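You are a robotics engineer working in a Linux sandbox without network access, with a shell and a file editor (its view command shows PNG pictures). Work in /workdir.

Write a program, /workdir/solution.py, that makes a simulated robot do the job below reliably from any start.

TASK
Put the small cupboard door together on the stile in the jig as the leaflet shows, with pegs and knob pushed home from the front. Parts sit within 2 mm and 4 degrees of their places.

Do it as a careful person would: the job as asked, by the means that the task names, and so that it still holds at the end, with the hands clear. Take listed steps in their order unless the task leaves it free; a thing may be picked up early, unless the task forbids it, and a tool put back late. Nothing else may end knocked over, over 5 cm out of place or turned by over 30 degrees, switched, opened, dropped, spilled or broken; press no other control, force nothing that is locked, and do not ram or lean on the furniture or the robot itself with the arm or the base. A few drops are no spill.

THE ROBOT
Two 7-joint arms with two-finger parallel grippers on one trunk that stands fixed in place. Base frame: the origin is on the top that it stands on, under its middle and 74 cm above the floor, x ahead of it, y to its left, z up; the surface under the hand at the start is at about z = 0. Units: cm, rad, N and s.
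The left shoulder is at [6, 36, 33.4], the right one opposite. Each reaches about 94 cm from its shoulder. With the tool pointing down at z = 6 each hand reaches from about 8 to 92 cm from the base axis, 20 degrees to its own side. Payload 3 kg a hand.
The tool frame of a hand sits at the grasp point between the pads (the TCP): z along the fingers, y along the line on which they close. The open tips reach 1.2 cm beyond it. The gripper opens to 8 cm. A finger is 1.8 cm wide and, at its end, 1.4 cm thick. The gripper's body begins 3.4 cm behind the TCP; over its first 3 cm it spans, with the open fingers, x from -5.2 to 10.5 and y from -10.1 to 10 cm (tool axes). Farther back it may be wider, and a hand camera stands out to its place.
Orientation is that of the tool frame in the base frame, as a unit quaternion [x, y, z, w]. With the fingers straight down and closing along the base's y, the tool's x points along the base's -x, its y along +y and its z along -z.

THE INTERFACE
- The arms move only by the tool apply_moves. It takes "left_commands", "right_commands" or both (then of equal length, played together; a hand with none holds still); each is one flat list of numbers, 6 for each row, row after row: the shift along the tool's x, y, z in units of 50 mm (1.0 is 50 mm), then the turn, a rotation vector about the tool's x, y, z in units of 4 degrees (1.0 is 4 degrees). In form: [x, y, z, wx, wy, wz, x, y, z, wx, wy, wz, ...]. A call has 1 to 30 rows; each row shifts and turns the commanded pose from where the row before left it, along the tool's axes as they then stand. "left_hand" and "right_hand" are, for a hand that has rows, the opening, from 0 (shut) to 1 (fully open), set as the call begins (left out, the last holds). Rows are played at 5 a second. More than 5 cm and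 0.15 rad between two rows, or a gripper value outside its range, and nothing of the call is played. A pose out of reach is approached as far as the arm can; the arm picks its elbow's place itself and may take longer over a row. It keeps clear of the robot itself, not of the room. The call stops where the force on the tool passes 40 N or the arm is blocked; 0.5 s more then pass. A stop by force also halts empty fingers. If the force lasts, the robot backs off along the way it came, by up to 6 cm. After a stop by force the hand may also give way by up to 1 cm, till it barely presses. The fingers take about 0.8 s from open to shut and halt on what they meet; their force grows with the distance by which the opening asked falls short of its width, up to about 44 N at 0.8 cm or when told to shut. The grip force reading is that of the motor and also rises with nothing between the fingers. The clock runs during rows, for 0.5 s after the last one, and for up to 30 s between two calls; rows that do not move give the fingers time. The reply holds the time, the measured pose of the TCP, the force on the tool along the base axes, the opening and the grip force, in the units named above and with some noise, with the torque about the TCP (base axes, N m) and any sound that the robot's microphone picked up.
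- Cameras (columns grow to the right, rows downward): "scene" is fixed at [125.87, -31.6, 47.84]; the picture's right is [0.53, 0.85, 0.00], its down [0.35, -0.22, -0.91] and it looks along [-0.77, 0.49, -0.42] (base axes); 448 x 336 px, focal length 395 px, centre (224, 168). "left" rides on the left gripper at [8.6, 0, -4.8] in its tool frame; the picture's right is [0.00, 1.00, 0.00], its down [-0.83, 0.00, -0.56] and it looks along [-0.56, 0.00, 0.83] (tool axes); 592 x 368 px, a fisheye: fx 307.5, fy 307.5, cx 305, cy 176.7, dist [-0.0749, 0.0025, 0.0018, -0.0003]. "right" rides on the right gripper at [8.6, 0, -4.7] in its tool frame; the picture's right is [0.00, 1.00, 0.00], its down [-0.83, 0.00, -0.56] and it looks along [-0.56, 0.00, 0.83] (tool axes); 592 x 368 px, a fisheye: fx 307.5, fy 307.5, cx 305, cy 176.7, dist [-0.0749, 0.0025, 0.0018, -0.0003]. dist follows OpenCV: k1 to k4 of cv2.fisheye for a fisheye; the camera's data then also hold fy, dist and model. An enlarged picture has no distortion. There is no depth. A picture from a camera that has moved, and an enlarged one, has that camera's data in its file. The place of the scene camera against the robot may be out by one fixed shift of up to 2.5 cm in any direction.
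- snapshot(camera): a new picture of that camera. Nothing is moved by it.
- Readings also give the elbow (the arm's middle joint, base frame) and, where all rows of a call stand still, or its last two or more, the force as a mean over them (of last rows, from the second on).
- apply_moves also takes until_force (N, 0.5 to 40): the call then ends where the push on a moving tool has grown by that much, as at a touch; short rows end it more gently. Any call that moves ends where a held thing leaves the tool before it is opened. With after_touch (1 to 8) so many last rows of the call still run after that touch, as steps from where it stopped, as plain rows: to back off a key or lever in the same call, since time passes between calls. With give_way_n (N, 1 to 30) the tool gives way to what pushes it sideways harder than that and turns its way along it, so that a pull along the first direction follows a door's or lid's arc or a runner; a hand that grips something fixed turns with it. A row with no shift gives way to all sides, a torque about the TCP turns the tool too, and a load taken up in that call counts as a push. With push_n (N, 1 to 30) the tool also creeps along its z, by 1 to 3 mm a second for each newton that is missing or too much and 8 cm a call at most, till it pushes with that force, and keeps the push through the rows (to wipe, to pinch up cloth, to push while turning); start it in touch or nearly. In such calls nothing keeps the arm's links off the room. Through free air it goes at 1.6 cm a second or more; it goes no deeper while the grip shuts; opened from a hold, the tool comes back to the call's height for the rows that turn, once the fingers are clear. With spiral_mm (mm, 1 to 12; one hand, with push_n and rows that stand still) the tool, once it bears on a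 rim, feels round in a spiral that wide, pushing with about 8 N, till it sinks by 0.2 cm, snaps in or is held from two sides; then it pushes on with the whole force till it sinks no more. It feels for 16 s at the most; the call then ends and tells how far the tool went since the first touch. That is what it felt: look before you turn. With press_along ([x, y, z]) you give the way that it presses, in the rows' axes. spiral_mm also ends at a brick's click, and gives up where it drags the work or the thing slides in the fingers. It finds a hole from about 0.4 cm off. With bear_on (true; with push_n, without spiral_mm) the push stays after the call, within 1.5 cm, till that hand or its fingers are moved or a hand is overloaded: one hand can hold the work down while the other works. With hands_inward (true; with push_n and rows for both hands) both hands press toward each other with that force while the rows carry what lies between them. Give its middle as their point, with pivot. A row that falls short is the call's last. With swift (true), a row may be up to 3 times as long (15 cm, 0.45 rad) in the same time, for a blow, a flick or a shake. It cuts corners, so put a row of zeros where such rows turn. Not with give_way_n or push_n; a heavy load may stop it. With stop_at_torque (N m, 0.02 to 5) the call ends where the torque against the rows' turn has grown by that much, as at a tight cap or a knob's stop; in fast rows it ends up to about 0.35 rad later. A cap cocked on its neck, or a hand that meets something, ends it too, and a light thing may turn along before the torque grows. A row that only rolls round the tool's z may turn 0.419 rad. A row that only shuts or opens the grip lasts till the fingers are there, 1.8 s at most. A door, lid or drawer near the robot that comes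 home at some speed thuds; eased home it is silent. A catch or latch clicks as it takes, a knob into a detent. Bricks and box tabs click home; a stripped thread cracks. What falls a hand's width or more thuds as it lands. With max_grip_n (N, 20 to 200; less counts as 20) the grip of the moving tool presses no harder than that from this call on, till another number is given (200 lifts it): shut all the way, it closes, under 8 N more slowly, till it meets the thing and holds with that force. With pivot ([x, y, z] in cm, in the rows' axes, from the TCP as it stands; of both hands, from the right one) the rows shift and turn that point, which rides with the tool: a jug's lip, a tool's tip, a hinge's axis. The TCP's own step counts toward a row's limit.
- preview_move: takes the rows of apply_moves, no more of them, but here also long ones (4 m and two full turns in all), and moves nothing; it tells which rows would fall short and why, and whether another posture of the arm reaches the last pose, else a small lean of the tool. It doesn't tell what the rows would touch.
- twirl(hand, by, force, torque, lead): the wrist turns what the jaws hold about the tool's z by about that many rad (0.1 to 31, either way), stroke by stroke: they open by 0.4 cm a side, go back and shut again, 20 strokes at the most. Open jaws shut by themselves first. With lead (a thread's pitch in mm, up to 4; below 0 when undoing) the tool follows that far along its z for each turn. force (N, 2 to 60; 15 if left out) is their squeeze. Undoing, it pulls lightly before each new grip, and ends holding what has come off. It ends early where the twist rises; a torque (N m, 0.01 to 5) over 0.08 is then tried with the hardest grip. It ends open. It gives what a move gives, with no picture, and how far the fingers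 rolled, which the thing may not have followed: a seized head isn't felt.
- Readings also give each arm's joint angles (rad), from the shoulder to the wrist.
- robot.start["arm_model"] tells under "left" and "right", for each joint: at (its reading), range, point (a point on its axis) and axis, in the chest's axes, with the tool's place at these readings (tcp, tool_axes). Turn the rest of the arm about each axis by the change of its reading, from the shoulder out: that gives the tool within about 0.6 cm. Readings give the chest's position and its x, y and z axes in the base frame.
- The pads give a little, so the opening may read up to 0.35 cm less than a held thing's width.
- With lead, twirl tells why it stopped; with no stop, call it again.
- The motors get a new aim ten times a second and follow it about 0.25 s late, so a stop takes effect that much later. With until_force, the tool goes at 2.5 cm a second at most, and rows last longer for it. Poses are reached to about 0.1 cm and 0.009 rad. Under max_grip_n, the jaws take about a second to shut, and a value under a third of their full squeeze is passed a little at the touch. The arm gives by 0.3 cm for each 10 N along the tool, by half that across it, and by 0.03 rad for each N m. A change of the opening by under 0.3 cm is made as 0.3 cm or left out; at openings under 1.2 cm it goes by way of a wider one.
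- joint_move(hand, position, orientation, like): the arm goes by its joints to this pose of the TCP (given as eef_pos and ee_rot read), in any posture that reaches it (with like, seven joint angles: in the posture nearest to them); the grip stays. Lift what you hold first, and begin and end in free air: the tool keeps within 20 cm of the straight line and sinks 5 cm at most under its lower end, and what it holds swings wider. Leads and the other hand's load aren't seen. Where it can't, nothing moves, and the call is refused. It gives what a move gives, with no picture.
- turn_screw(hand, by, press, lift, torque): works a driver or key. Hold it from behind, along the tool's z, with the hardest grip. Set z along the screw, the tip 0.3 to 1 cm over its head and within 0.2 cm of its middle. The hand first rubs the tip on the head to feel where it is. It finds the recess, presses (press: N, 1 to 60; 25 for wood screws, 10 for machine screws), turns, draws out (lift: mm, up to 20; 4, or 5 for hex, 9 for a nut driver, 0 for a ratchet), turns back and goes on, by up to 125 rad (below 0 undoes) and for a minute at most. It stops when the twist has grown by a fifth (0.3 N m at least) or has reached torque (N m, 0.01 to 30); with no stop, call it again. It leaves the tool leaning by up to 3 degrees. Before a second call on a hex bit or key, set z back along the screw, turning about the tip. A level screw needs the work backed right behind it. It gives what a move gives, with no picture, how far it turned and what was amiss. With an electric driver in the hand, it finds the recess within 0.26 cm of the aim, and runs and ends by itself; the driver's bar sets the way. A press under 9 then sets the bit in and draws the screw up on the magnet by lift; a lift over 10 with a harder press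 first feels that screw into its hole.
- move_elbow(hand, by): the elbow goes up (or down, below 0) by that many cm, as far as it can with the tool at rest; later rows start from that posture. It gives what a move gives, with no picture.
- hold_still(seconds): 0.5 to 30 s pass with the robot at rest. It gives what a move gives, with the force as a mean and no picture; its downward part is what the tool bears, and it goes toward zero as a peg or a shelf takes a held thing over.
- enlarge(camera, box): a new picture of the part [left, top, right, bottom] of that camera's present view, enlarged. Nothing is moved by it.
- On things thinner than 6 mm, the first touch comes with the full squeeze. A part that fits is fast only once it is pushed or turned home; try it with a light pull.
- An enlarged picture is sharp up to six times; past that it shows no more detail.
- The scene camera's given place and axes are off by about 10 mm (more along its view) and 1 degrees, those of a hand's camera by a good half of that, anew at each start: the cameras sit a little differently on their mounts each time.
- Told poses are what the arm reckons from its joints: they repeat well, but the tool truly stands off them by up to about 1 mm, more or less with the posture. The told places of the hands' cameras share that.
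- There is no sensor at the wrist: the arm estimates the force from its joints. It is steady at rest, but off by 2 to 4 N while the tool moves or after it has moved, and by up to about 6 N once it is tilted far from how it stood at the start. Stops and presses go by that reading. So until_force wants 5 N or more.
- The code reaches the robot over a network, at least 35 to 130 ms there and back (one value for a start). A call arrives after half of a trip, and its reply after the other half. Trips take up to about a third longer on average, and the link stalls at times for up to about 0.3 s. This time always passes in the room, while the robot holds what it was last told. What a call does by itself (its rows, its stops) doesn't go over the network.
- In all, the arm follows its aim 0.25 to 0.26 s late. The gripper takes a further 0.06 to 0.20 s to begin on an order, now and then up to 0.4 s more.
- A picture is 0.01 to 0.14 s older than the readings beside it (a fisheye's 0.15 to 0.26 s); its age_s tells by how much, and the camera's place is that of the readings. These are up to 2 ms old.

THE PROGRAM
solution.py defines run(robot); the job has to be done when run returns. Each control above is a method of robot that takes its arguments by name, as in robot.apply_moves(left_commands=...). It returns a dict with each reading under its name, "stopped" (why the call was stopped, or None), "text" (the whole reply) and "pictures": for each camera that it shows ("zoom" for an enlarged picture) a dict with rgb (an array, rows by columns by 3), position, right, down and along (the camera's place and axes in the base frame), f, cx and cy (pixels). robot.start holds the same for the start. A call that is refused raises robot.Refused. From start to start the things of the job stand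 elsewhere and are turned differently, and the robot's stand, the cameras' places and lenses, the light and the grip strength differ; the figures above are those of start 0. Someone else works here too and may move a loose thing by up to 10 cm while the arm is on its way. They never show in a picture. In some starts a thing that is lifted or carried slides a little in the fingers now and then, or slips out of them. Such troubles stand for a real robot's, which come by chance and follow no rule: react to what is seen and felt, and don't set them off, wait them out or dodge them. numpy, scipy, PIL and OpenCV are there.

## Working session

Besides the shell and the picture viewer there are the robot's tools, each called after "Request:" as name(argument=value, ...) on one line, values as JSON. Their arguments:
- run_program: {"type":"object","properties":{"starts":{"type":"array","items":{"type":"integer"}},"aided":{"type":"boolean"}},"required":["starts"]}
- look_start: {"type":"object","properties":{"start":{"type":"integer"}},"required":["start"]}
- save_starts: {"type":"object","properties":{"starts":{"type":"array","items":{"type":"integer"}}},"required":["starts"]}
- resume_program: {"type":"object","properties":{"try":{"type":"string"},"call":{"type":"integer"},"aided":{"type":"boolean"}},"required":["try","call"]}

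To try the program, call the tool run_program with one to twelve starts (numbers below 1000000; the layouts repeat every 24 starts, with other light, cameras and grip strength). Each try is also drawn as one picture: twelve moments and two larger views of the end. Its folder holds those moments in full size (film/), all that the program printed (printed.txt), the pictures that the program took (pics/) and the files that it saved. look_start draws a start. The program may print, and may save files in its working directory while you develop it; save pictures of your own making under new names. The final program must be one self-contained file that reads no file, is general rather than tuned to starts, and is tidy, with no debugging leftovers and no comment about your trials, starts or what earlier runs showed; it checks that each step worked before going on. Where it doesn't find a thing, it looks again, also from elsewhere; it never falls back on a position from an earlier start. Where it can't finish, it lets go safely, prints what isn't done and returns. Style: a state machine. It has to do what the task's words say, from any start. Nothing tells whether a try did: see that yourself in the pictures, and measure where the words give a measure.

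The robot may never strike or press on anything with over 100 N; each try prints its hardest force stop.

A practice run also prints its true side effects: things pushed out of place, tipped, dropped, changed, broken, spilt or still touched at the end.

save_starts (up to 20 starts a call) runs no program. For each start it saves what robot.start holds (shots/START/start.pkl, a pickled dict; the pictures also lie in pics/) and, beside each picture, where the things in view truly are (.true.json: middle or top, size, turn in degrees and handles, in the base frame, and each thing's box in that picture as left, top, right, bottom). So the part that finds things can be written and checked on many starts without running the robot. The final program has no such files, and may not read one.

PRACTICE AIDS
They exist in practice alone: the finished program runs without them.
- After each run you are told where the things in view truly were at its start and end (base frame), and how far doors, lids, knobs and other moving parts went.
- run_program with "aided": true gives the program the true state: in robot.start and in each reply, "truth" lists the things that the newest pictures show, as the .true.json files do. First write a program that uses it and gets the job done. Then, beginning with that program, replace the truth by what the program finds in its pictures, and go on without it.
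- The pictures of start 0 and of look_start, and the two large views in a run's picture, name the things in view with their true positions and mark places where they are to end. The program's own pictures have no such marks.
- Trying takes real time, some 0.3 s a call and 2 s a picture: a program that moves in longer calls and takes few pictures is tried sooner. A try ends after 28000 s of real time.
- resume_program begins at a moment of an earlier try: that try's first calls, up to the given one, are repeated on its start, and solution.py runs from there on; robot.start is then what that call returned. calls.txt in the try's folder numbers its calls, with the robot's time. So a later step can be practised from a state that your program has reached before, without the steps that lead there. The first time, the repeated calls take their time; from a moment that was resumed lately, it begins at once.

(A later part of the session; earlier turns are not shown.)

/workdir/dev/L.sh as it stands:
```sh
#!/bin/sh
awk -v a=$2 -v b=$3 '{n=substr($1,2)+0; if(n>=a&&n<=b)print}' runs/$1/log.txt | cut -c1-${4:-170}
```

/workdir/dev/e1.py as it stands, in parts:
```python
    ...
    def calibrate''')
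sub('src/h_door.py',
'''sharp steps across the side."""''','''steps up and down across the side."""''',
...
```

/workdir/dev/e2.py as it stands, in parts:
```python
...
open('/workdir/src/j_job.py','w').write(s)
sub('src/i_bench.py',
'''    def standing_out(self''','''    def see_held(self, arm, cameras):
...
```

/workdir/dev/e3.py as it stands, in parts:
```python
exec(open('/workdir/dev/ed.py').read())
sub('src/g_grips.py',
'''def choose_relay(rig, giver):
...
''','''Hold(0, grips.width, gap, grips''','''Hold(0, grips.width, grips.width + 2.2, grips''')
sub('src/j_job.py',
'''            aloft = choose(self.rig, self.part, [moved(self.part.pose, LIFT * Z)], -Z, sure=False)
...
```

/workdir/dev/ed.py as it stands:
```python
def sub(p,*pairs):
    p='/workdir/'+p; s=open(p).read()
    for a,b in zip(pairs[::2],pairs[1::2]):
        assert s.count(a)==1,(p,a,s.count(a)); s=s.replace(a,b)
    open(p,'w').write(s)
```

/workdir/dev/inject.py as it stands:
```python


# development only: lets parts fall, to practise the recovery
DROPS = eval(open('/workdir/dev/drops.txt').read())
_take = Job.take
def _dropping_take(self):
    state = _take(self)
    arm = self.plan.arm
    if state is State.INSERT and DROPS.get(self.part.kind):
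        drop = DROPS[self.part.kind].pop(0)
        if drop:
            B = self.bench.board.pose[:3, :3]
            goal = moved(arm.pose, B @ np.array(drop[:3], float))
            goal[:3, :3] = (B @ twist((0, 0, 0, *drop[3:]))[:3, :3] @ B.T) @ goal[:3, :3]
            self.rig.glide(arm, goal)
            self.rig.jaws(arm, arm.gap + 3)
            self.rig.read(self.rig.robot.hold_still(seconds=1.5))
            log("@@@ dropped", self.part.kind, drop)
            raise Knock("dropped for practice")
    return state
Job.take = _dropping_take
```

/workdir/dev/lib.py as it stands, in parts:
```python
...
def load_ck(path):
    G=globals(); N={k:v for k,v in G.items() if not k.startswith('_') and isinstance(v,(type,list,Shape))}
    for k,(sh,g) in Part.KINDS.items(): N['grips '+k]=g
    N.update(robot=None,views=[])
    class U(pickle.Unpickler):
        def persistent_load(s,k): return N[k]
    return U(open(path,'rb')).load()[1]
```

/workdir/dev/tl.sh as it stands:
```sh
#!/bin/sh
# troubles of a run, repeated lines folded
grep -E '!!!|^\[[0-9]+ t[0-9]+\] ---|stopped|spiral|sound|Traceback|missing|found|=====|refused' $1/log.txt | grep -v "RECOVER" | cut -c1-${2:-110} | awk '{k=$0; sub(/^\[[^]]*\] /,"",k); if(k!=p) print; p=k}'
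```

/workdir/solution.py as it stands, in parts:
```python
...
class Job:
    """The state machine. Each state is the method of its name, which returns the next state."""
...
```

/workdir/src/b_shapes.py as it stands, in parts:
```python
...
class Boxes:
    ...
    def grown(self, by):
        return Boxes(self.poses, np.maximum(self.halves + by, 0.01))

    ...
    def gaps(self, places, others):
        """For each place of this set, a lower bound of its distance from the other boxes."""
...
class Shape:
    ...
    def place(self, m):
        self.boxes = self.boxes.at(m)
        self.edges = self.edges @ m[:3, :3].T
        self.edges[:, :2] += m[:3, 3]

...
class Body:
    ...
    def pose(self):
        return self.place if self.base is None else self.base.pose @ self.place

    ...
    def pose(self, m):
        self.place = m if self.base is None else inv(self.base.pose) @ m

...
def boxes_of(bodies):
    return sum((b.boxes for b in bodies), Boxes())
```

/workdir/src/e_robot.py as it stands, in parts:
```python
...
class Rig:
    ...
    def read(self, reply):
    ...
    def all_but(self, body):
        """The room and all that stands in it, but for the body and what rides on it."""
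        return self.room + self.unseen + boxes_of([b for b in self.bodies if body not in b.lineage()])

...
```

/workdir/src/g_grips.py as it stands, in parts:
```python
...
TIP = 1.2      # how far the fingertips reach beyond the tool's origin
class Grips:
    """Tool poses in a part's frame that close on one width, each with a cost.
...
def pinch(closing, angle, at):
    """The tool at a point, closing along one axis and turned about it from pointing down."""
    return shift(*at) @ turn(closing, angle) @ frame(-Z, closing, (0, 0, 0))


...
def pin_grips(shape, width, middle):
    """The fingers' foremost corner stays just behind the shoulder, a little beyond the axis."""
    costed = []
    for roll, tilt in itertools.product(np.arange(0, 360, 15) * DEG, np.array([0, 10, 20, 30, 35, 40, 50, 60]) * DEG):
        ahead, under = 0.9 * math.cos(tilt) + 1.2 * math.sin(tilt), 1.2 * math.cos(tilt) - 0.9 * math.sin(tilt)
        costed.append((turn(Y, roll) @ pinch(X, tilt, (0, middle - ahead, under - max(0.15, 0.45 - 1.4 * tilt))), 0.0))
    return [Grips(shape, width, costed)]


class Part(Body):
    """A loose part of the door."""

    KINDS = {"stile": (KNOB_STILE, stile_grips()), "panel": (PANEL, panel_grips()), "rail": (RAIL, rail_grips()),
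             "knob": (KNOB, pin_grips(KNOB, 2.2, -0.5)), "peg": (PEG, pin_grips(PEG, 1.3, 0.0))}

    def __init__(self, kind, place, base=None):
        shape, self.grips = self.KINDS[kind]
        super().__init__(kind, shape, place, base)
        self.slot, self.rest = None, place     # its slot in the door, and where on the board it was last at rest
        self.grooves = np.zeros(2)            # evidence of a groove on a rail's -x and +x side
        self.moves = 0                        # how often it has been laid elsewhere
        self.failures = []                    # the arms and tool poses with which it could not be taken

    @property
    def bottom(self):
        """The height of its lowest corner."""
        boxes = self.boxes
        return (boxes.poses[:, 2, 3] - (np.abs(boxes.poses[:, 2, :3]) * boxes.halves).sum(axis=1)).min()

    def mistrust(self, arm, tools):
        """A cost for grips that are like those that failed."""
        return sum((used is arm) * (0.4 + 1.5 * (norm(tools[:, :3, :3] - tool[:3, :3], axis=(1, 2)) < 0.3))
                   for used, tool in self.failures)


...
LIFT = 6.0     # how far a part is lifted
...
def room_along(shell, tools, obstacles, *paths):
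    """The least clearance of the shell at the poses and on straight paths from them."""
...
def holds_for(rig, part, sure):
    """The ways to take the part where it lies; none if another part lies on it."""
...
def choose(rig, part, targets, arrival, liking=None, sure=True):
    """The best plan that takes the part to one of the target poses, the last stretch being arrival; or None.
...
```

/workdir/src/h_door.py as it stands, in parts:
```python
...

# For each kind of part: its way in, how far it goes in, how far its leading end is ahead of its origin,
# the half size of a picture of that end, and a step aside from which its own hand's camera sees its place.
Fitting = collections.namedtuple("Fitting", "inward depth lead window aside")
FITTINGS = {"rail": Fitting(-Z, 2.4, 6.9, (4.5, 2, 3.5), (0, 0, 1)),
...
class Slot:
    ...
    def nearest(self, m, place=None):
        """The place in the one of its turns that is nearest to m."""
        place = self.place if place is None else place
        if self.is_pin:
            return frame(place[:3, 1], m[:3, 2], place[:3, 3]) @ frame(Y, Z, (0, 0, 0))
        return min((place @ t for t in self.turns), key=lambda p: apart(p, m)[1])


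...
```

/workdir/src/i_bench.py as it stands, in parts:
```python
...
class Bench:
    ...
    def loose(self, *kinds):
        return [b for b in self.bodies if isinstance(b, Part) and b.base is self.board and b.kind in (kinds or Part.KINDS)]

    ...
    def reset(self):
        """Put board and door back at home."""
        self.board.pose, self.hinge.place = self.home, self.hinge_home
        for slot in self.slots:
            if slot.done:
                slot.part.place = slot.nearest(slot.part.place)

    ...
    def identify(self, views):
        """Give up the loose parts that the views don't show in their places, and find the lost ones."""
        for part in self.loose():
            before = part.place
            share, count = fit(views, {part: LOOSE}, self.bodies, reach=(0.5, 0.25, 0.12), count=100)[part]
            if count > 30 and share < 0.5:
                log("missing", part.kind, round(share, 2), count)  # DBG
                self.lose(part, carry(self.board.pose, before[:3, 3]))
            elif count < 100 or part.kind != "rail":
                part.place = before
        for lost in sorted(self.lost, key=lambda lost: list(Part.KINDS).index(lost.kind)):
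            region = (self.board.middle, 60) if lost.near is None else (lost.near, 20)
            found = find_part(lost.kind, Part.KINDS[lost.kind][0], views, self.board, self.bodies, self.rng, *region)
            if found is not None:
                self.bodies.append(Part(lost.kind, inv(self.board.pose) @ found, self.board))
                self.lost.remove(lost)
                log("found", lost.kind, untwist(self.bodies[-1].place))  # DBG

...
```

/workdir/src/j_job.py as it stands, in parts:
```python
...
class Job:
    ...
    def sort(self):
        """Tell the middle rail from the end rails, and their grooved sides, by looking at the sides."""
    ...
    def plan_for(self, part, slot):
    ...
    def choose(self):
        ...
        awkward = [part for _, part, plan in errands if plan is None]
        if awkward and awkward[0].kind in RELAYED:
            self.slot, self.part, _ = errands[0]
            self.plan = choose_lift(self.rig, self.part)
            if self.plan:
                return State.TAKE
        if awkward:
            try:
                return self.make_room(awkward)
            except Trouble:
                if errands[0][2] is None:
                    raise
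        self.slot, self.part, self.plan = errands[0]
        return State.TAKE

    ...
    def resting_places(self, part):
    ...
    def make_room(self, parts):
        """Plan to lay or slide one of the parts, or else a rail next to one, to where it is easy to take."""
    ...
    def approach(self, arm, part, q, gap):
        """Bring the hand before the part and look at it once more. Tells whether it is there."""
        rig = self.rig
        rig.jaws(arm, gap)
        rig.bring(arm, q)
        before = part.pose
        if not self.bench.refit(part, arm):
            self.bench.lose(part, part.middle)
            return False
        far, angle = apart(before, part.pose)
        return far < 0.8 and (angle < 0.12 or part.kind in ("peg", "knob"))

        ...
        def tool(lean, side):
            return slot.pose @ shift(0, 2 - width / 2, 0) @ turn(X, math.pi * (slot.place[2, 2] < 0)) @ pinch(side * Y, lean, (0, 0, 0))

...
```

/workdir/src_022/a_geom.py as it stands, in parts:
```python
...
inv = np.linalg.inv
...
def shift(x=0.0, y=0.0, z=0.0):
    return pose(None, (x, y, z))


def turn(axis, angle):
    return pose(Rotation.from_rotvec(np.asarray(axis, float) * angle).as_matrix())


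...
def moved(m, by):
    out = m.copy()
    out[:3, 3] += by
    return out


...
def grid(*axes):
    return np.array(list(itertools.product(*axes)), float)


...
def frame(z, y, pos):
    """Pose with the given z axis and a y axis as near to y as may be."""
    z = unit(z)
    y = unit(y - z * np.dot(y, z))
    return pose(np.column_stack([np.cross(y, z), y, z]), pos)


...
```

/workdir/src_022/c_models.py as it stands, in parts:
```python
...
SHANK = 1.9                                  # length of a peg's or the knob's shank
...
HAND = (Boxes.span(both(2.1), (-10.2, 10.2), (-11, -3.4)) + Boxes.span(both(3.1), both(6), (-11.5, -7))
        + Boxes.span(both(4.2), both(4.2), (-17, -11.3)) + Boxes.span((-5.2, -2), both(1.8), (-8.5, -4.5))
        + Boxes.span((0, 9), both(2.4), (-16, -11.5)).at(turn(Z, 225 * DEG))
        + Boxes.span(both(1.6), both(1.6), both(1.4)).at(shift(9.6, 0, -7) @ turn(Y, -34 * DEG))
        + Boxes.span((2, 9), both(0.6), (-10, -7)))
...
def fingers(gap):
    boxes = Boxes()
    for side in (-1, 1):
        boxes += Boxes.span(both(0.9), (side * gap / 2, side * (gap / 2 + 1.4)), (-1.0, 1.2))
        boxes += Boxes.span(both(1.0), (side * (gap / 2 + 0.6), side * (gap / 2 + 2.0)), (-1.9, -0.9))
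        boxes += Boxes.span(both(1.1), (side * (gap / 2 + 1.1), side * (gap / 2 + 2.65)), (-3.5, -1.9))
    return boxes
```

```bash
cd /workdir; export OMP_NUM_THREADS=1; ls runs/027_start14/ck; cat > dev/t46.py <<'E'
exec(open('/workdir/dev/lib.py').read())
job=load_ck('/workdir/runs/027_start14/ck/0521.pkl'); b=job.bench; rig=job.rig; b.reset()
for p in b.loose('peg'):
    hs=holds_for(rig,p,True); print(np.round(p.place[:3,3],2),np.round(p.place[:3,1],2),len(hs))
    obstacles=rig.all_but(p); g=p.grips[0]; picks=p.pose@g.tools
    for gap in (3.5,2.1):
        r=fingers(gap).gaps(picks,obstacles); h=HAND.grown(.25).gaps(picks,obstacles)
        print(gap,(r>0.12).sum(),(h>0.12).sum(),((r>0.12)&(h>0.12)).sum(), np.sort(np.minimum(r,h))[-5:])
    print(sorted(set(round(math.degrees(math.asin(h.tool[1,2]))) for h in hs)))
    for s in b.steps[4][1:]:
        pl=job.plan_for(p,s); print(s.place[:3,3], pl and pl.cost)
    lay=choose(rig,p,job.resting_places(p),-LIFT*Z,sure=False); print('lay',lay and lay.cost, len(job.resting_places(p)))
E
python3 dev/t46.py
```

```text
0315.pkl
0332.pkl
0362.pkl
0388.pkl
0405.pkl
0435.pkl
0474.pkl
0491.pkl
0521.pkl
0523.pkl
0525.pkl
0527.pkl
0529.pkl
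0531.pkl
0533.pkl
[ 21.43 -10.81   2.11] [-0.25  0.97 -0.03] 0
3.5 0 26 0 [-0.666 -0.666 -0.666 -0.666 -0.666]
2.1 0 26 0 [-0.696 -0.695 -0.695 -0.673 -0.673]
[]
[10.  -1.   0.3] None
[-10.   -1.   11.9] None
[10.  -1.  11.9] None
lay None 39
[ 14.2  -11.91   2.09] [-0.61 -0.79 -0.05] 0
3.5 0 23 0 [-0.252 -0.06  -0.06  -0.038 -0.038]
2.1 0 23 0 [-0.137  0.007  0.007  0.029  0.029]
[]
[10.  -1.   0.3] None
[-10.   -1.   11.9] None
[10.  -1.  11.9] None
lay None 39
[16.94 -7.98  2.1 ] [-0.03  1.   -0.08] 0
3.5 0 20 0 [-0.341 -0.073 -0.073  0.043  0.043]
2.1 0 20 0 [-0.249 -0.094 -0.094  0.02   0.02 ]
[]
[10.  -1.   0.3] None
[-10.   -1.   11.9] None
[10.  -1.  11.9] None
lay None 39
```

```bash
cd /workdir; export OMP_NUM_THREADS=1; grep -n "^def frame" -A10 src/a_geom.py; python3 - <<'E'
exec(open('dev/ed.py').read())
sub('src/g_grips.py', '''    return [Grips(shape, width, costed)]
''','''    head = shape.edges[:, 0, 1].min()
    across = [(pinch(X, 0, (0, middle - 0.9, TIP - 0.25)), 1.0)]
    endwise = [(pinch(Y, 0, (x, (head + SHANK) / 2, TIP - 0.33)), 2 + abs(x)) for x in (-0.5, 0, 0.5)]
    return [Grips(shape, width, costed), Grips(shape, width, across, sure=False),
            Grips(shape, SHANK - head, endwise, sure=False)]
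''',
'''    @property
    def bottom(self):''','''    @property
    def is_pin(self):
        return self.kind in ("peg", "knob")

    @property
    def bottom(self):''')
sub('src/i_bench.py', '''                self.bodies.append(Part(lost.kind, inv(self.board.pose) @ found, self.board))
                self.lost.remove(lost)
''','''                part = Part(lost.kind, inv(self.board.pose) @ found, self.board)
                part.place = rolled(part.place, Z) if part.is_pin else part.place
                self.bodies.append(part)
                self.lost.remove(lost)
''')
sub('src/h_door.py','''            return frame(place[:3, 1], m[:3, 2], place[:3, 3]) @ frame(Y, Z, (0, 0, 0))
''','''            return rolled(place, m[:3, 2])
''','''

# For each kind of part: its way in''','''

def rolled(m, up):
    """The pose turned about its y till its z is nearest to up."""
    return frame(m[:3, 1], up, m[:3, 3]) @ frame(Y, Z, (0, 0, 0))


# For each kind of part: its way in''')
sub('src/j_job.py','''                return self.make_room(awkward)
''','''                return self.make_room(awkward if awkward[0].kind == "rail" else bench.loose(awkward[0].kind))
''','''part.kind in ("peg", "knob"))''','''part.is_pin)''')
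E
dev/build.sh dev/inject.py; sed -i 's/^    hs=holds_for(rig,p,True)/    p.place=rolled(p.place,Z); p.grips=Part.KINDS["peg"][1]; hs=holds_for(rig,p,False)/' dev/t46.py; sed -i "s/print('lay',lay and lay.cost,/print('lay',lay and (lay.cost,lay.hold.width),/" dev/t46.py; python3 dev/t46.py
```

```text
77:def frame(z, y, pos):
78-    """Pose with the given z axis and a y axis as near to y as may be."""
79-    z = unit(z)
80-    y = unit(y - z * np.dot(y, z))
81-    return pose(np.column_stack([np.cross(y, z), y, z]), pos)
82-
83-
84-def apart(a, b):
85-    d = untwist(inv(a) @ b)
86-    return norm(d[:3]), norm(d[3:])
87-
2789 solution.py
[ 21.43 -10.81   2.11] [-0.25  0.97 -0.03] 6
3.5 0 23 0 [-0.67  -0.67  -0.67  -0.669 -0.669]
2.1 0 23 0 [-0.683 -0.683 -0.683 -0.683 -0.683]
[0]
[10.  -1.   0.3] None
[-10.   -1.   11.9] None
[10.  -1.  11.9] None
lay (np.float64(2.6805737303619463), np.float64(3.0999999999999996)) 39
[ 14.2  -11.91   2.09] [-0.61 -0.79 -0.05] 12
3.5 4 24 4 [0.009 0.239 0.239 0.261 0.261]
2.1 4 24 4 [0.009 0.239 0.239 0.261 0.261]
[0, 10]
[10.  -1.   0.3] None
[-10.   -1.   11.9] 1.968252408530622
[10.  -1.  11.9] 1.6952337033739697
lay (np.float64(0.8899378358898065), 1.3) 39
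[16.94 -7.98  2.1 ] [-0.03  1.   -0.08] 0
3.5 0 20 0 [-0.331 -0.068 -0.068  0.045  0.045]
2.1 0 20 0 [-0.287 -0.091 -0.091  0.022  0.022]
[]
[10.  -1.   0.3] None
[-10.   -1.   11.9] None
[10.  -1.  11.9] None
lay None 39
```

```bash
cd /workdir; export OMP_NUM_THREADS=1; cat > dev/t47.py <<'E'
exec(open('/workdir/dev/lib.py').read())
job=load_ck('/workdir/runs/027_start14/ck/0521.pkl'); b=job.bench; rig=job.rig; b.reset()
p=b.loose('peg')[2]; p.place=rolled(p.place,Z); p.grips=Part.KINDS["peg"][1]; print(p.place)
obstacles=rig.all_but(p)
others = boxes_of([x for x in rig.bodies if isinstance(x, Part) and x is not p])
print(room_along(p.shape.boxes, moved(p.pose, 0.5 * Z)[None], others, LIFT * Z))
for g in p.grips[1:]:
    picks=p.pose@g.tools
    print(fingers(g.width+1.4).gaps(picks,obstacles),HAND.grown(.25).gaps(picks,obstacles),fingers(g.width + 1.4).gaps(g.tools, p.shape.boxes))
    for x in rig.bodies:
        if x is not p: print('  ',x.kind, fingers(g.width+1.4).gaps(picks,x.boxes).min().round(2),end='')
    print()
E
python3 dev/t47.py
```

```text
[[ 1.    -0.03  -0.002 16.939]
 [ 0.03   0.996  0.083 -7.979]
 [ 0.    -0.083  0.997  2.096]
 [ 0.     0.     0.     1.   ]]
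[2.408]
[0.062 0.062] [1.816 1.849] [0.752 0.752]
   board 0.06   hinge stile 5.0   stile 5.0   panel 5.0   panel 5.0   peg 5.0   knob 5.0   leaflet 5.0   rail 5.0   rail 5.0   rail 5.0   peg 0.99   peg 0.83
[ 0.034  0.034 -0.232 -0.232 -0.732 -0.732] [0.002 0.002 0.258 0.258 0.758 0.758] [0.7 0.7 0.7 0.7 0.7 0.7]
   board -0.73   hinge stile 5.0   stile 5.0   panel 5.0   panel 5.0   peg 5.0   knob 5.0   leaflet 5.0   rail 5.0   rail 5.0   rail 5.0   peg 2.38   peg 0.37
```

```bash
cd /workdir; export OMP_NUM_THREADS=1; python3 - <<'E'
exec(open('dev/ed.py').read())
sub('src/g_grips.py', '''    across = [(pinch(X, 0, (0, middle - 0.9, TIP - 0.25)), 1.0)]
''','''    across = [(pinch(X, 0, (0, middle - back, TIP - 0.25)), 1 + abs(back - 0.7)) for back in (0.1, 0.7, 1.3)]
''')
E
dev/build.sh dev/inject.py; python3 dev/t46.py; cp runs/027_start14/ck/0521.pkl dev/resume.pkl; echo '{"knob": [(-3,0,0,0,0,0)]}' > dev/drops.txt; python3 - <<'E'
exec(open('/workdir/dev/lib.py').read())
print(open('/workdir/dev/rec.py').read())
E
grep -c . runs/027_start14/calls.txt; tail -22 runs/027_start14/calls.txt | cut -c1-120; grep -c refused runs/027_start14/log.txt
```

```text
2789 solution.py
[ 21.43 -10.81   2.11] [-0.25  0.97 -0.03] 6
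3.5 0 23 0 [-0.67  -0.67  -0.67  -0.669 -0.669]
2.1 0 23 0 [-0.683 -0.683 -0.683 -0.683 -0.683]
[0]
[10.  -1.   0.3] None
[-10.   -1.   11.9] None
[10.  -1.  11.9] None
lay (np.float64(2.6805737303619463), np.float64(3.0999999999999996)) 39
[ 14.2  -11.91   2.09] [-0.61 -0.79 -0.05] 16
3.5 4 24 4 [0.009 0.239 0.239 0.261 0.261]
2.1 4 24 4 [0.009 0.239 0.239 0.261 0.261]
[0, 10]
[10.  -1.   0.3] None
[-10.   -1.   11.9] 1.968252408530622
[10.  -1.  11.9] 1.6952337033739697
lay (np.float64(0.8899378358898065), 1.3) 39
[16.94 -7.98  2.1 ] [-0.03  1.   -0.08] 4
3.5 0 20 0 [-0.331 -0.068 -0.068  0.045  0.045]
2.1 0 20 0 [-0.287 -0.091 -0.091  0.022  0.022]
[0]
[10.  -1.   0.3] None
[-10.   -1.   11.9] None
[10.  -1.  11.9] None
lay (np.float64(3.298736350307893), 1.3) 39


import pickle, time as _time, os
np.set_printoptions(precision=3, suppress=True, linewidth=200)
_R=[None]; _LOG=open('log.txt','w'); _K=[0]
def log(*a):
    a=[' '.join(f'{getattr(k,"kind",k)[:5]}:{v[0]:.2f}/{v[1]}' for k,v in x.items()) if isinstance(x,dict) else ' '.join(map(str,x)) if isinstance(x,list) else x for x in a]
    print(f'[{_R[0].n} t{_R[0].time:.0f}]' if _R[0] else '',*a,file=_LOG,flush=True)
def _draw(v,bodies):
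    im=v.rgb[...,::-1].copy(); scr=boxes_of(bodies)
    for k,b in enumerate(bodies):
        pts,n=v.outline(b,scr,500)
        if len(pts):
            for p in v.project(carry(b.pose,pts))[0]: im[int(p[1]+.5),int(p[0]+.5)]=[(0,255,0),(0,0,255),(255,0,255),(0,255,255)][k%4]
    return im
def keep(views,bodies,tag):
    os.makedirs('k',exist_ok=True); _K[0]+=1; n=_R[0].n if _R[0] else _K[0]
    ims=[_draw(v,bodies) for v in views]; h=max(i.shape[0] for i in ims)
    cv2.imwrite(f'k/{n:04d}_{tag}.jpg',np.hstack([np.pad(i,((0,h-i.shape[0]),(0,0),(0,0))) for i in ims]),[1,92])
    pickle.dump(([(v.rgb,v.pose,v.f,v.centre) for v in views],[(b.kind,b.pose) for b in bodies]),open(f'k/{n:04d}_{tag}.pkl','wb'))
def _pack(r):
    r=dict(r); r['pictures']={c:{**p,'rgb':cv2.imencode('.png',p['rgb'])[1].tobytes()} for c,p in r.get('pictures',{}).items()}
    return r
class Rec:
    def __init__(s,robot):
        s.r=robot; s.start=robot.start; s.Refused=robot.Refused; s.f=open('rec.pkl','wb'); pickle.dump(('start',{},_pack(robot.start)),s.f); s.n=0; s.truth=robot.start.get('truth'); s.time=0; _R[0]=s
    def __getattr__(s,name):
        def call(**kw):
            s.n+=1
            try: r=getattr(s.r,name)(**kw)
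            except s.Refused as e:
                log('   [refused]',name,e); pickle.dump((name,kw,str(e)),s.f); s.f.flush(); raise
            pickle.dump((name,kw,_pack(r)),s.f); s.f.flush()
            s.time=r.get('time',s.time)
            if r.get('truth'): s.truth=r['truth']
            if r['stopped'] and 'as was asked' not in r['stopped']: log(f'   [{name} stopped]',r['stopped'][:85])
            if 'heard:' in r.get('text',''): log('   [sound]',r['text'].split('heard:')[1].split('\n')[0])
            return r
        return call
def _named():
    G=globals(); N={k:v for k,v in G.items() if not k.startswith('_') and isinstance(v,(type,list,Shape))}
    for k,(sh,g) in Part.KINDS.items(): N['grips '+k]=g
    return N
def checkpoint(job):
    ids={id(v):k for k,v in _named().items()}; ids[id(job.rig.robot)]='robot'; ids[id(job.bench.views)]='views'
    class P(pickle.Pickler):
        def persistent_id(s,o): return ids.get(id(o))
    os.makedirs('ck',exist_ok=True); P(open(f'ck/{_R[0].n:04d}.pkl','wb')).dump((_R[0].n,job))
def restored(robot,path='/workdir/dev/resume.pkl'):
    N={**_named(),'robot':robot,'views':[]}
    class U(pickle.Unpickler):
        def persistent_load(s,k): return N[k]
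    n,job=U(open(path,'rb')).load()
    if _R[0]: _R[0].n=n
    job.rig.read(robot.start); return job
_run=run
def run(robot):
    t=_time.time()
    try: _run(Rec(robot))
    except Trouble as e: log('TROUBLE',e); print('TROUBLE',e)
    finally: print('real',round(_time.time()-t),'cpu',round(_time.process_time()))

534
513 786.9 s hold_still
514 787.0 s enlarge
515 790.5 s joint_move
516 791.7 s hold_still
517 791.8 s enlarge
518 794.7 s joint_move
519 795.9 s hold_still
520 796.0 s enlarge
521 796.0 s enlarge
522 813.1 s enlarge
523 816.0 s hold_still
524 816.0 s enlarge
525 818.9 s hold_still
526 818.9 s enlarge
527 821.8 s hold_still
528 821.8 s enlarge
529 824.7 s hold_still
530 824.8 s enlarge
531 827.6 s hold_still
532 827.7 s enlarge
533 830.6 s hold_still
534 830.7 s enlarge
0
```

```bash
cd /workdir; cat >> dev/inject.py <<'E'
_restored = restored
def restored(robot, path='/workdir/dev/resume.pkl'):
    job = _restored(robot, path)
    for p in job.bench.loose("peg", "knob"):
        p.place = rolled(p.place, Z)
    return job
E
dev/build.sh dev/inject.py; cat dev/build.sh
```

```text
2795 solution.py
#!/bin/sh
# usage: build.sh [extra files appended before the recorder]; "final" builds without the recorder
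cd /workdir
if [ "$1" = final ]; then cat src/*.py | grep -v '# DBG' > solution.py; else cat src/*.py "$@" dev/rec.py > solution.py; fi
python3 -m py_compile solution.py && wc -l solution.py
```

Request:
resume_program(try="027_start14", call=521, aided=true)

```text
start 14: the program crashed; ended at 796 s after 0 calls; force stops 0; side effects: none; picture: runs/028_start14/film.png
truly, at the start (base frame, cm): knob stile middle [54.8, 15.2, 3.0], turned 135.0 degrees; end rail middle [66.3, 12.2, 2.4], turned 31.0 degrees; middle rail middle [52.7, -18.5, 2.4], turned -121.0 degrees; end rail middle [33.8, -2.2, 2.4], turned -121.0 degrees; cherry door panel middle [26.5, 22.3, 6.5], turned 135.0 degrees; cherry door panel middle [21.2, 17.0, 6.5], turned 135.0 degrees; walnut peg middle [41.8, 28.4, 3.2], turned 135.0 degrees; walnut peg middle [38.6, 31.6, 3.2], turned 135.0 degrees; walnut peg middle [35.5, 34.8, 3.2], turned 135.0 degrees; walnut peg middle [32.3, 37.9, 3.2], turned 135.0 degrees; walnut door knob middle [32.7, 28.5, 3.2], turned 135.0 degrees; hinge stile middle [43.5, 3.9, 6.0], turned 135.0 degrees; door board middle [47.0, 7.4, 3.6], turned 135.0 degrees
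truly, at the end (base frame, cm): knob stile middle [43.5, 3.8, 18.2], turned 135.0 degrees; end rail middle [36.4, 10.9, 12.1], turned -45.0 degrees; middle rail middle [43.5, 3.8, 12.1], turned -45.0 degrees; end rail middle [50.5, -3.3, 12.1], turned 135.0 degrees; cherry door panel middle [47.0, 0.2, 12.1], turned 135.0 degrees; cherry door panel middle [39.9, 7.4, 12.1], turned 135.0 degrees; walnut peg middle [40.5, 24.8, 2.1], turned 137.0 degrees; walnut peg middle [39.3, 29.9, 2.1], turned -31.0 degrees; walnut peg middle [45.7, 25.9, 2.1], turned -83.0 degrees; walnut peg middle [51.1, -2.7, 6.3], turned 137.0 degrees; walnut door knob middle [32.7, 28.5, 3.2], turned 136.0 degrees
Traceback (most recent call last):
  File "solution.py", line 2729, in <module>
    _restored = restored
                ^^^^^^^^
NameError: name 'restored' is not defined
```

```bash
cd /workdir; dev/tl.sh runs/028_start14 150
```

```text
grep: runs/028_start14/log.txt: No such file or directory
```

```bash
cd /workdir; python3 - <<'E'
s=open('dev/inject.py').read().split('_restored = restored')[0]
s+='''_jobrun = Job.run
def _rolling_run(self):
    for p in self.bench.loose("peg", "knob"):
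        p.place = rolled(p.place, Z)
    _jobrun(self)
Job.run = _rolling_run
'''
open('dev/inject.py','w').write(s)
E
dev/build.sh dev/inject.py; (cd /tmp && python3 -c "import runpy; runpy.run_path('/workdir/solution.py')")
```

```text
2795 solution.py
```

Request:
resume_program(try="027_start14", call=521, aided=true)

```text
start 14: the program ran to its end; ended at 1197 s after 269 calls; force stops 0; side effects: none; picture: runs/029_start14/film.png
truly, at the start (base frame, cm): knob stile middle [54.8, 15.2, 3.0], turned 135.0 degrees; end rail middle [66.3, 12.2, 2.4], turned 31.0 degrees; middle rail middle [52.7, -18.5, 2.4], turned -121.0 degrees; end rail middle [33.8, -2.2, 2.4], turned -121.0 degrees; cherry door panel middle [26.5, 22.3, 6.5], turned 135.0 degrees; cherry door panel middle [21.2, 17.0, 6.5], turned 135.0 degrees; walnut peg middle [41.8, 28.4, 3.2], turned 135.0 degrees; walnut peg middle [38.6, 31.6, 3.2], turned 135.0 degrees; walnut peg middle [35.5, 34.8, 3.2], turned 135.0 degrees; walnut peg middle [32.3, 37.9, 3.2], turned 135.0 degrees; walnut door knob middle [32.7, 28.5, 3.2], turned 135.0 degrees; hinge stile middle [43.5, 3.9, 6.0], turned 135.0 degrees; door board middle [47.0, 7.4, 3.6], turned 135.0 degrees
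truly, at the end (base frame, cm): knob stile middle [43.4, 3.7, 18.2], turned 135.0 degrees; end rail middle [36.3, 10.8, 12.1], turned -44.0 degrees; middle rail middle [43.4, 3.7, 12.1], turned -45.0 degrees; end rail middle [50.5, -3.3, 12.1], turned 135.0 degrees; cherry door panel middle [47.0, 0.2, 12.1], turned 135.0 degrees; cherry door panel middle [39.8, 7.2, 12.1], turned 135.0 degrees; walnut peg middle [36.8, 11.2, 17.9], turned 136.0 degrees; walnut peg middle [36.8, 11.3, 6.3], turned -46.0 degrees; walnut peg middle [51.0, -2.8, 17.9], turned 135.0 degrees; walnut peg middle [51.1, -2.7, 6.3], turned 137.0 degrees; walnut door knob middle [33.9, 25.4, 2.2], turned 136.0 degrees
Not done: knob (no hand can get at the knob)
real 533 cpu 85
```

```bash
cd /workdir; dev/tl.sh runs/029_start14 150
```

```text
[522 t0] ===== lay peg right 2.7 False x [-0.966 -0.    -0.259] z [ 0.259  0.    -0.966] at [ 31.775 -11.15    4.04 ]
[534 t817] --- LAY_DOWN
[545 t827] ===== peg left 2.5 True x [-0.    -0.765 -0.644] z [ 0.001  0.644 -0.765] at [9.964 2.262 6.491]
[580 t888] --- PRESS
[600 t914] ===== peg right 2.0 True x [-0.001 -1.    -0.002] z [ 0.     0.002 -1.   ] at [-10.041   2.817  18.643]
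[633 t967] --- PRESS
[653 t994] ===== lay peg left 3.4 False x [ 0. -1.  0.] z [ 0.5    0.    -0.866] at [ 22.525 -12.2     4.023]
[664 t1016] --- LAY_DOWN
[675 t1026] ===== peg right 1.3 True x [-0.001 -1.    -0.002] z [ 0.     0.002 -1.   ] at [ 9.959  2.801 18.651]
[707 t1073] --- PRESS
[727 t1099] ===== knob right 0.8 True x [-0.001 -1.    -0.002] z [ 0.     0.002 -1.   ] at [-0.041  2.309 18.646]
[742 t1123] !!! trouble in TAKE dropped for practice
[747 t1133] --- SURVEY
[777 t1177] found knob [21.886 -3.47   2.174 -0.231 -0.02   0.17 ]
[778 t1177] !!! trouble in CHOOSE no hand can get at the knob
[790 t1196] --- GIVE_UP
[790 t1196] --- FINISH
```

```bash
cd /workdir; export OMP_NUM_THREADS=1; python3 - <<'E'
exec(open('dev/ed.py').read())
sub('src/g_grips.py', '''    across = [(pinch(X, 0, (0, middle - back, TIP - 0.25)), 1 + abs(back - 0.7)) for back in (0.1, 0.7, 1.3)]
    endwise = [(pinch(Y, 0, (x, (head + SHANK) / 2, TIP - 0.33)), 2 + abs(x)) for x in (-0.5, 0, 0.5)]
''','''    across = [(pinch(X, 0, (0, head + 0.7 + y, TIP - 0.22)), 1 + abs(y)) for y in (-0.75, 0, 0.7)]
    endwise = [(shift(y=SHANK) @ turn(X, droop) @ pinch(Y, 0, (x, (head - SHANK) / 2, TIP - 0.33 + 0.8 * droop)), 2 + abs(x))
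               for x, droop in grid((-0.5, 0, 0.5), (0, 0.23))]
''')
E
dev/build.sh dev/inject.py; cat > dev/t47.py <<'E'
exec(open('/workdir/dev/lib.py').read())
job=load_ck('/workdir/runs/029_start14/ck/0777.pkl'); b=job.bench; rig=job.rig; b.reset()
p=b.loose('knob')[0]; p.grips=Part.KINDS["knob"][1]; print(p.place)
obstacles=rig.all_but(p)
for g in p.grips[1:]:
    picks=p.pose@g.tools
    print(fingers(g.width+.8).gaps(picks,obstacles),HAND.grown(.25).gaps(picks,obstacles),fingers(g.width + .8).gaps(g.tools, p.shape.boxes))
lay=choose(rig,p,job.resting_places(p),-LIFT*Z,sure=False); print('lay',lay and (lay.cost,lay.hold.width), len(job.resting_places(p)))
E
python3 dev/t47.py
```

```text
2796 solution.py
[[ 0.985 -0.165 -0.039 21.886]
 [ 0.17   0.959  0.226 -3.47 ]
 [ 0.    -0.229  0.973  2.174]
 [ 0.     0.     0.     1.   ]]
[ 0.25   0.25  -0.5   -0.5   -0.727 -0.727] [1.924 2.701 1.796 2.505 2.187 2.345] [0.488 0.488 0.488 0.488 0.488 0.488]
[-0.395 -0.395  0.19   0.19  -0.395 -0.395  0.19   0.19  -0.395 -0.395  0.19   0.19 ] [ 0.338 -0.522  2.034  2.034  0.338 -0.173  2.034  2.034  0.338  0.175  2.034  2.034] [0.4   0.4   0.358 0.358 0.4   0.4   0.358 0.358 0.4   0.4   0.358 0.358]
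lay (np.float64(3.08111076604618), np.float64(4.3)) 13
```

```bash
cd /workdir; cp runs/029_start14/ck/0777.pkl dev/resume.pkl; echo '{}' > dev/drops.txt; grep -c refused runs/029_start14/log.txt; sed -n 777p runs/029_start14/calls.txt
```

```text
0
777 1177.1 s enlarge
```

Request:
resume_program(try="029_start14", call=777, aided=true)

```text
start 14: the program ran to its end; ended at 1297 s after 80 calls; force stops 0; side effects: none; picture: runs/030_start14/film.png
truly, at the start (base frame, cm): knob stile middle [54.8, 15.2, 3.0], turned 135.0 degrees; end rail middle [66.3, 12.2, 2.4], turned 31.0 degrees; middle rail middle [52.7, -18.5, 2.4], turned -121.0 degrees; end rail middle [33.8, -2.2, 2.4], turned -121.0 degrees; cherry door panel middle [26.5, 22.3, 6.5], turned 135.0 degrees; cherry door panel middle [21.2, 17.0, 6.5], turned 135.0 degrees; walnut peg middle [41.8, 28.4, 3.2], turned 135.0 degrees; walnut peg middle [38.6, 31.6, 3.2], turned 135.0 degrees; walnut peg middle [35.5, 34.8, 3.2], turned 135.0 degrees; walnut peg middle [32.3, 37.9, 3.2], turned 135.0 degrees; walnut door knob middle [32.7, 28.5, 3.2], turned 135.0 degrees; hinge stile middle [43.5, 3.9, 6.0], turned 135.0 degrees; door board middle [47.0, 7.4, 3.6], turned 135.0 degrees
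truly, at the end (base frame, cm): knob stile middle [43.4, 3.7, 18.2], turned 135.0 degrees; end rail middle [36.3, 10.7, 12.1], turned -45.0 degrees; middle rail middle [43.4, 3.7, 12.1], turned -45.0 degrees; end rail middle [50.5, -3.4, 12.1], turned 135.0 degrees; cherry door panel middle [47.0, 0.2, 12.1], turned 135.0 degrees; cherry door panel middle [39.8, 7.2, 12.1], turned 135.0 degrees; walnut peg middle [36.8, 11.2, 17.9], turned 136.0 degrees; walnut peg middle [36.8, 11.3, 6.3], turned -47.0 degrees; walnut peg middle [51.0, -2.9, 17.9], turned 136.0 degrees; walnut peg middle [51.1, -2.7, 6.3], turned 137.0 degrees; walnut door knob middle [44.4, 4.6, 17.8], turned 136.0 degrees
The door is together.
real 162 cpu 30
```

```bash
cd /workdir; dev/L.sh 030_start14 0 2000 | head -70
```

```text
[778 t0] track 0.85 0.85 [ 0.  0. -0.]
[778 t0] ===== lay knob right 3.1 False x [-1. -0. -0.] z [-0.     0.228 -0.974] at [25.    -4.934  3.736]
[786 t1190]   align 0.82 0.89>0.89 [-0.135 -0.055 -0.008] 
[786 t1190] seek knob 0.7 0.69 0.73 0.68 [-0.022  0.089 -0.037 -0.021 -0.05  -0.052]
[789 t1196] shut 4.24 4.3 [-0.9 -0.8  2.9] 21.2
[790 t1198] --- LAY_DOWN
[794 t1201]   align 0.79 0.77>0.80 [-0.123 -0.068  0.01 ] 
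[794 t1201] seek knob 0.78 0.84 [-0.049 -0.002 -0.099 -0.014  0.076  0.039]
[794 t1201] measure knob 0.81 door 0.77 hand [-0.106  0.003 -0.094 -0.018  0.227  0.053] 0
[800 t1208]   align 0.81 0.77>0.78 [-0.133 -0.009 -0.095] 
[800 t1208] seek knob 0.74 0.74 0.74 0.74 [-0.081  0.055 -0.085 -0.019  0.02  -0.017]
[801 t1208] track 0.83 0.85 [0.004 0.006 0.   ]
[801 t1208] ===== knob right 1.0 True x [ 0.    -1.    -0.002] z [ 0.     0.002 -1.   ] at [-0.036  2.257 18.655]
[806 t1216]   align 0.82 0.70>0.79 [-0.118 -0.17  -0.045] 
[806 t1216] seek knob 0.89 [ 0.13  -0.099  0.02   0.077  0.02   0.038]
[809 t1221] shut 2.08 2.2 [-1.2  1.4  2.4] 21.3
[816 t1235] helper 4.6 [22.358 -6.108  8.447]
[819 t1235]   align 0.86 0.93>0.93 [-0.118 -0.2    0.015] helper 0.78>0.78 [ 0.132 -0.043 -0.007]
[819 t1235] seek knob 0.64 0.66 0.63 0.64 [ 0.012  0.072 -0.09   0.001  0.021  0.017]
[819 t1235] measure knob 0.67 door 0.86 hand [-0.007  0.077 -0.075  0.001  0.017  0.021] 0
[823 t1240]   align 0.84 0.89>0.89 [-0.082 -0.186 -0.004] helper 0.82>0.82 [ 0.161 -0.022 -0.012]
[823 t1240] seek knob 0.64 0.69 0.65 0.67 [ 0.015 -0.013 -0.026  0.008  0.013  0.017]
[823 t1240] measure knob 0.67 door 0.83 hand [ 0.001  0.067 -0.095  0.01   0.027  0.04 ] 0
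[825 t1247] pushed 7 left 0.828 [ 0.632 -2.619  0.177] [-0.013  0.    -0.009]
[828 t1247]   align 0.83 0.87>0.87 [-0.115 -0.154  0.022] helper 0.78>0.80 [ 0.113 -0.011 -0.015]
[828 t1247] seek knob 0.79 0.81 0.81 0.79 [ 0.009  0.017  0.006  0.01  -0.022 -0.007]
[828 t1247] measure knob 0.8 door 0.83 hand [ 0.001  0.082 -0.077  0.018  0.     0.032] 0
[828 t1247] entered 0.86 0.05 0.028
[829 t1252] pushed 7 left 0.11 [ 2.894 -0.94   0.794] [-0.026 -0.    -0.024]
[831 t1255] --- PRESS
[832 t1255] track 0.87 0.85 [ 0.006 -0.001 -0.   ]
[839 t1265]   align 0.88 0.85>0.85 [-0.103 -0.014  0.029] 
[843 t1276] pinched right 4.37 4.4 [-1.133  0.428  1.398]
[846 t1279] track 0.86 0.85 [ 0.003 -0.003 -0.   ]
[850 t1282]   align 0.86 0.78>0.79 [-0.175 -0.036  0.033] 
[850 t1282] out knob 0.041 0.92 0.93 0.15 0.2 0.17 0.23 0.2 0.16
[851 t1282] track 0.86 0.85 [ 0.008 -0.004 -0.   ]
[851 t1282] --- CHECK
[855 t1289]   align 0.87 0.81>0.81 [-0.101 -0.183  0.01 ] 
[855 t1289] review rail:0.85/85 rail:0.72/120 rail:0.86/110 panel:0.00/0 panel:0.00/0 stile:0.95/300 peg:1.00/19 peg:1.00/19 peg:1.00/26 peg:1.00/26 knob:0.85/61
[855 t1289] --- FINISH
```

```bash
cd /workdir; rm -rf src_030; cp -r src src_030; dev/build.sh; du -sh runs; df -h /workdir | tail -1
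```

```text
2769 solution.py
9.8G	runs
/dev/vda        252G   12G   70G  14% /
```

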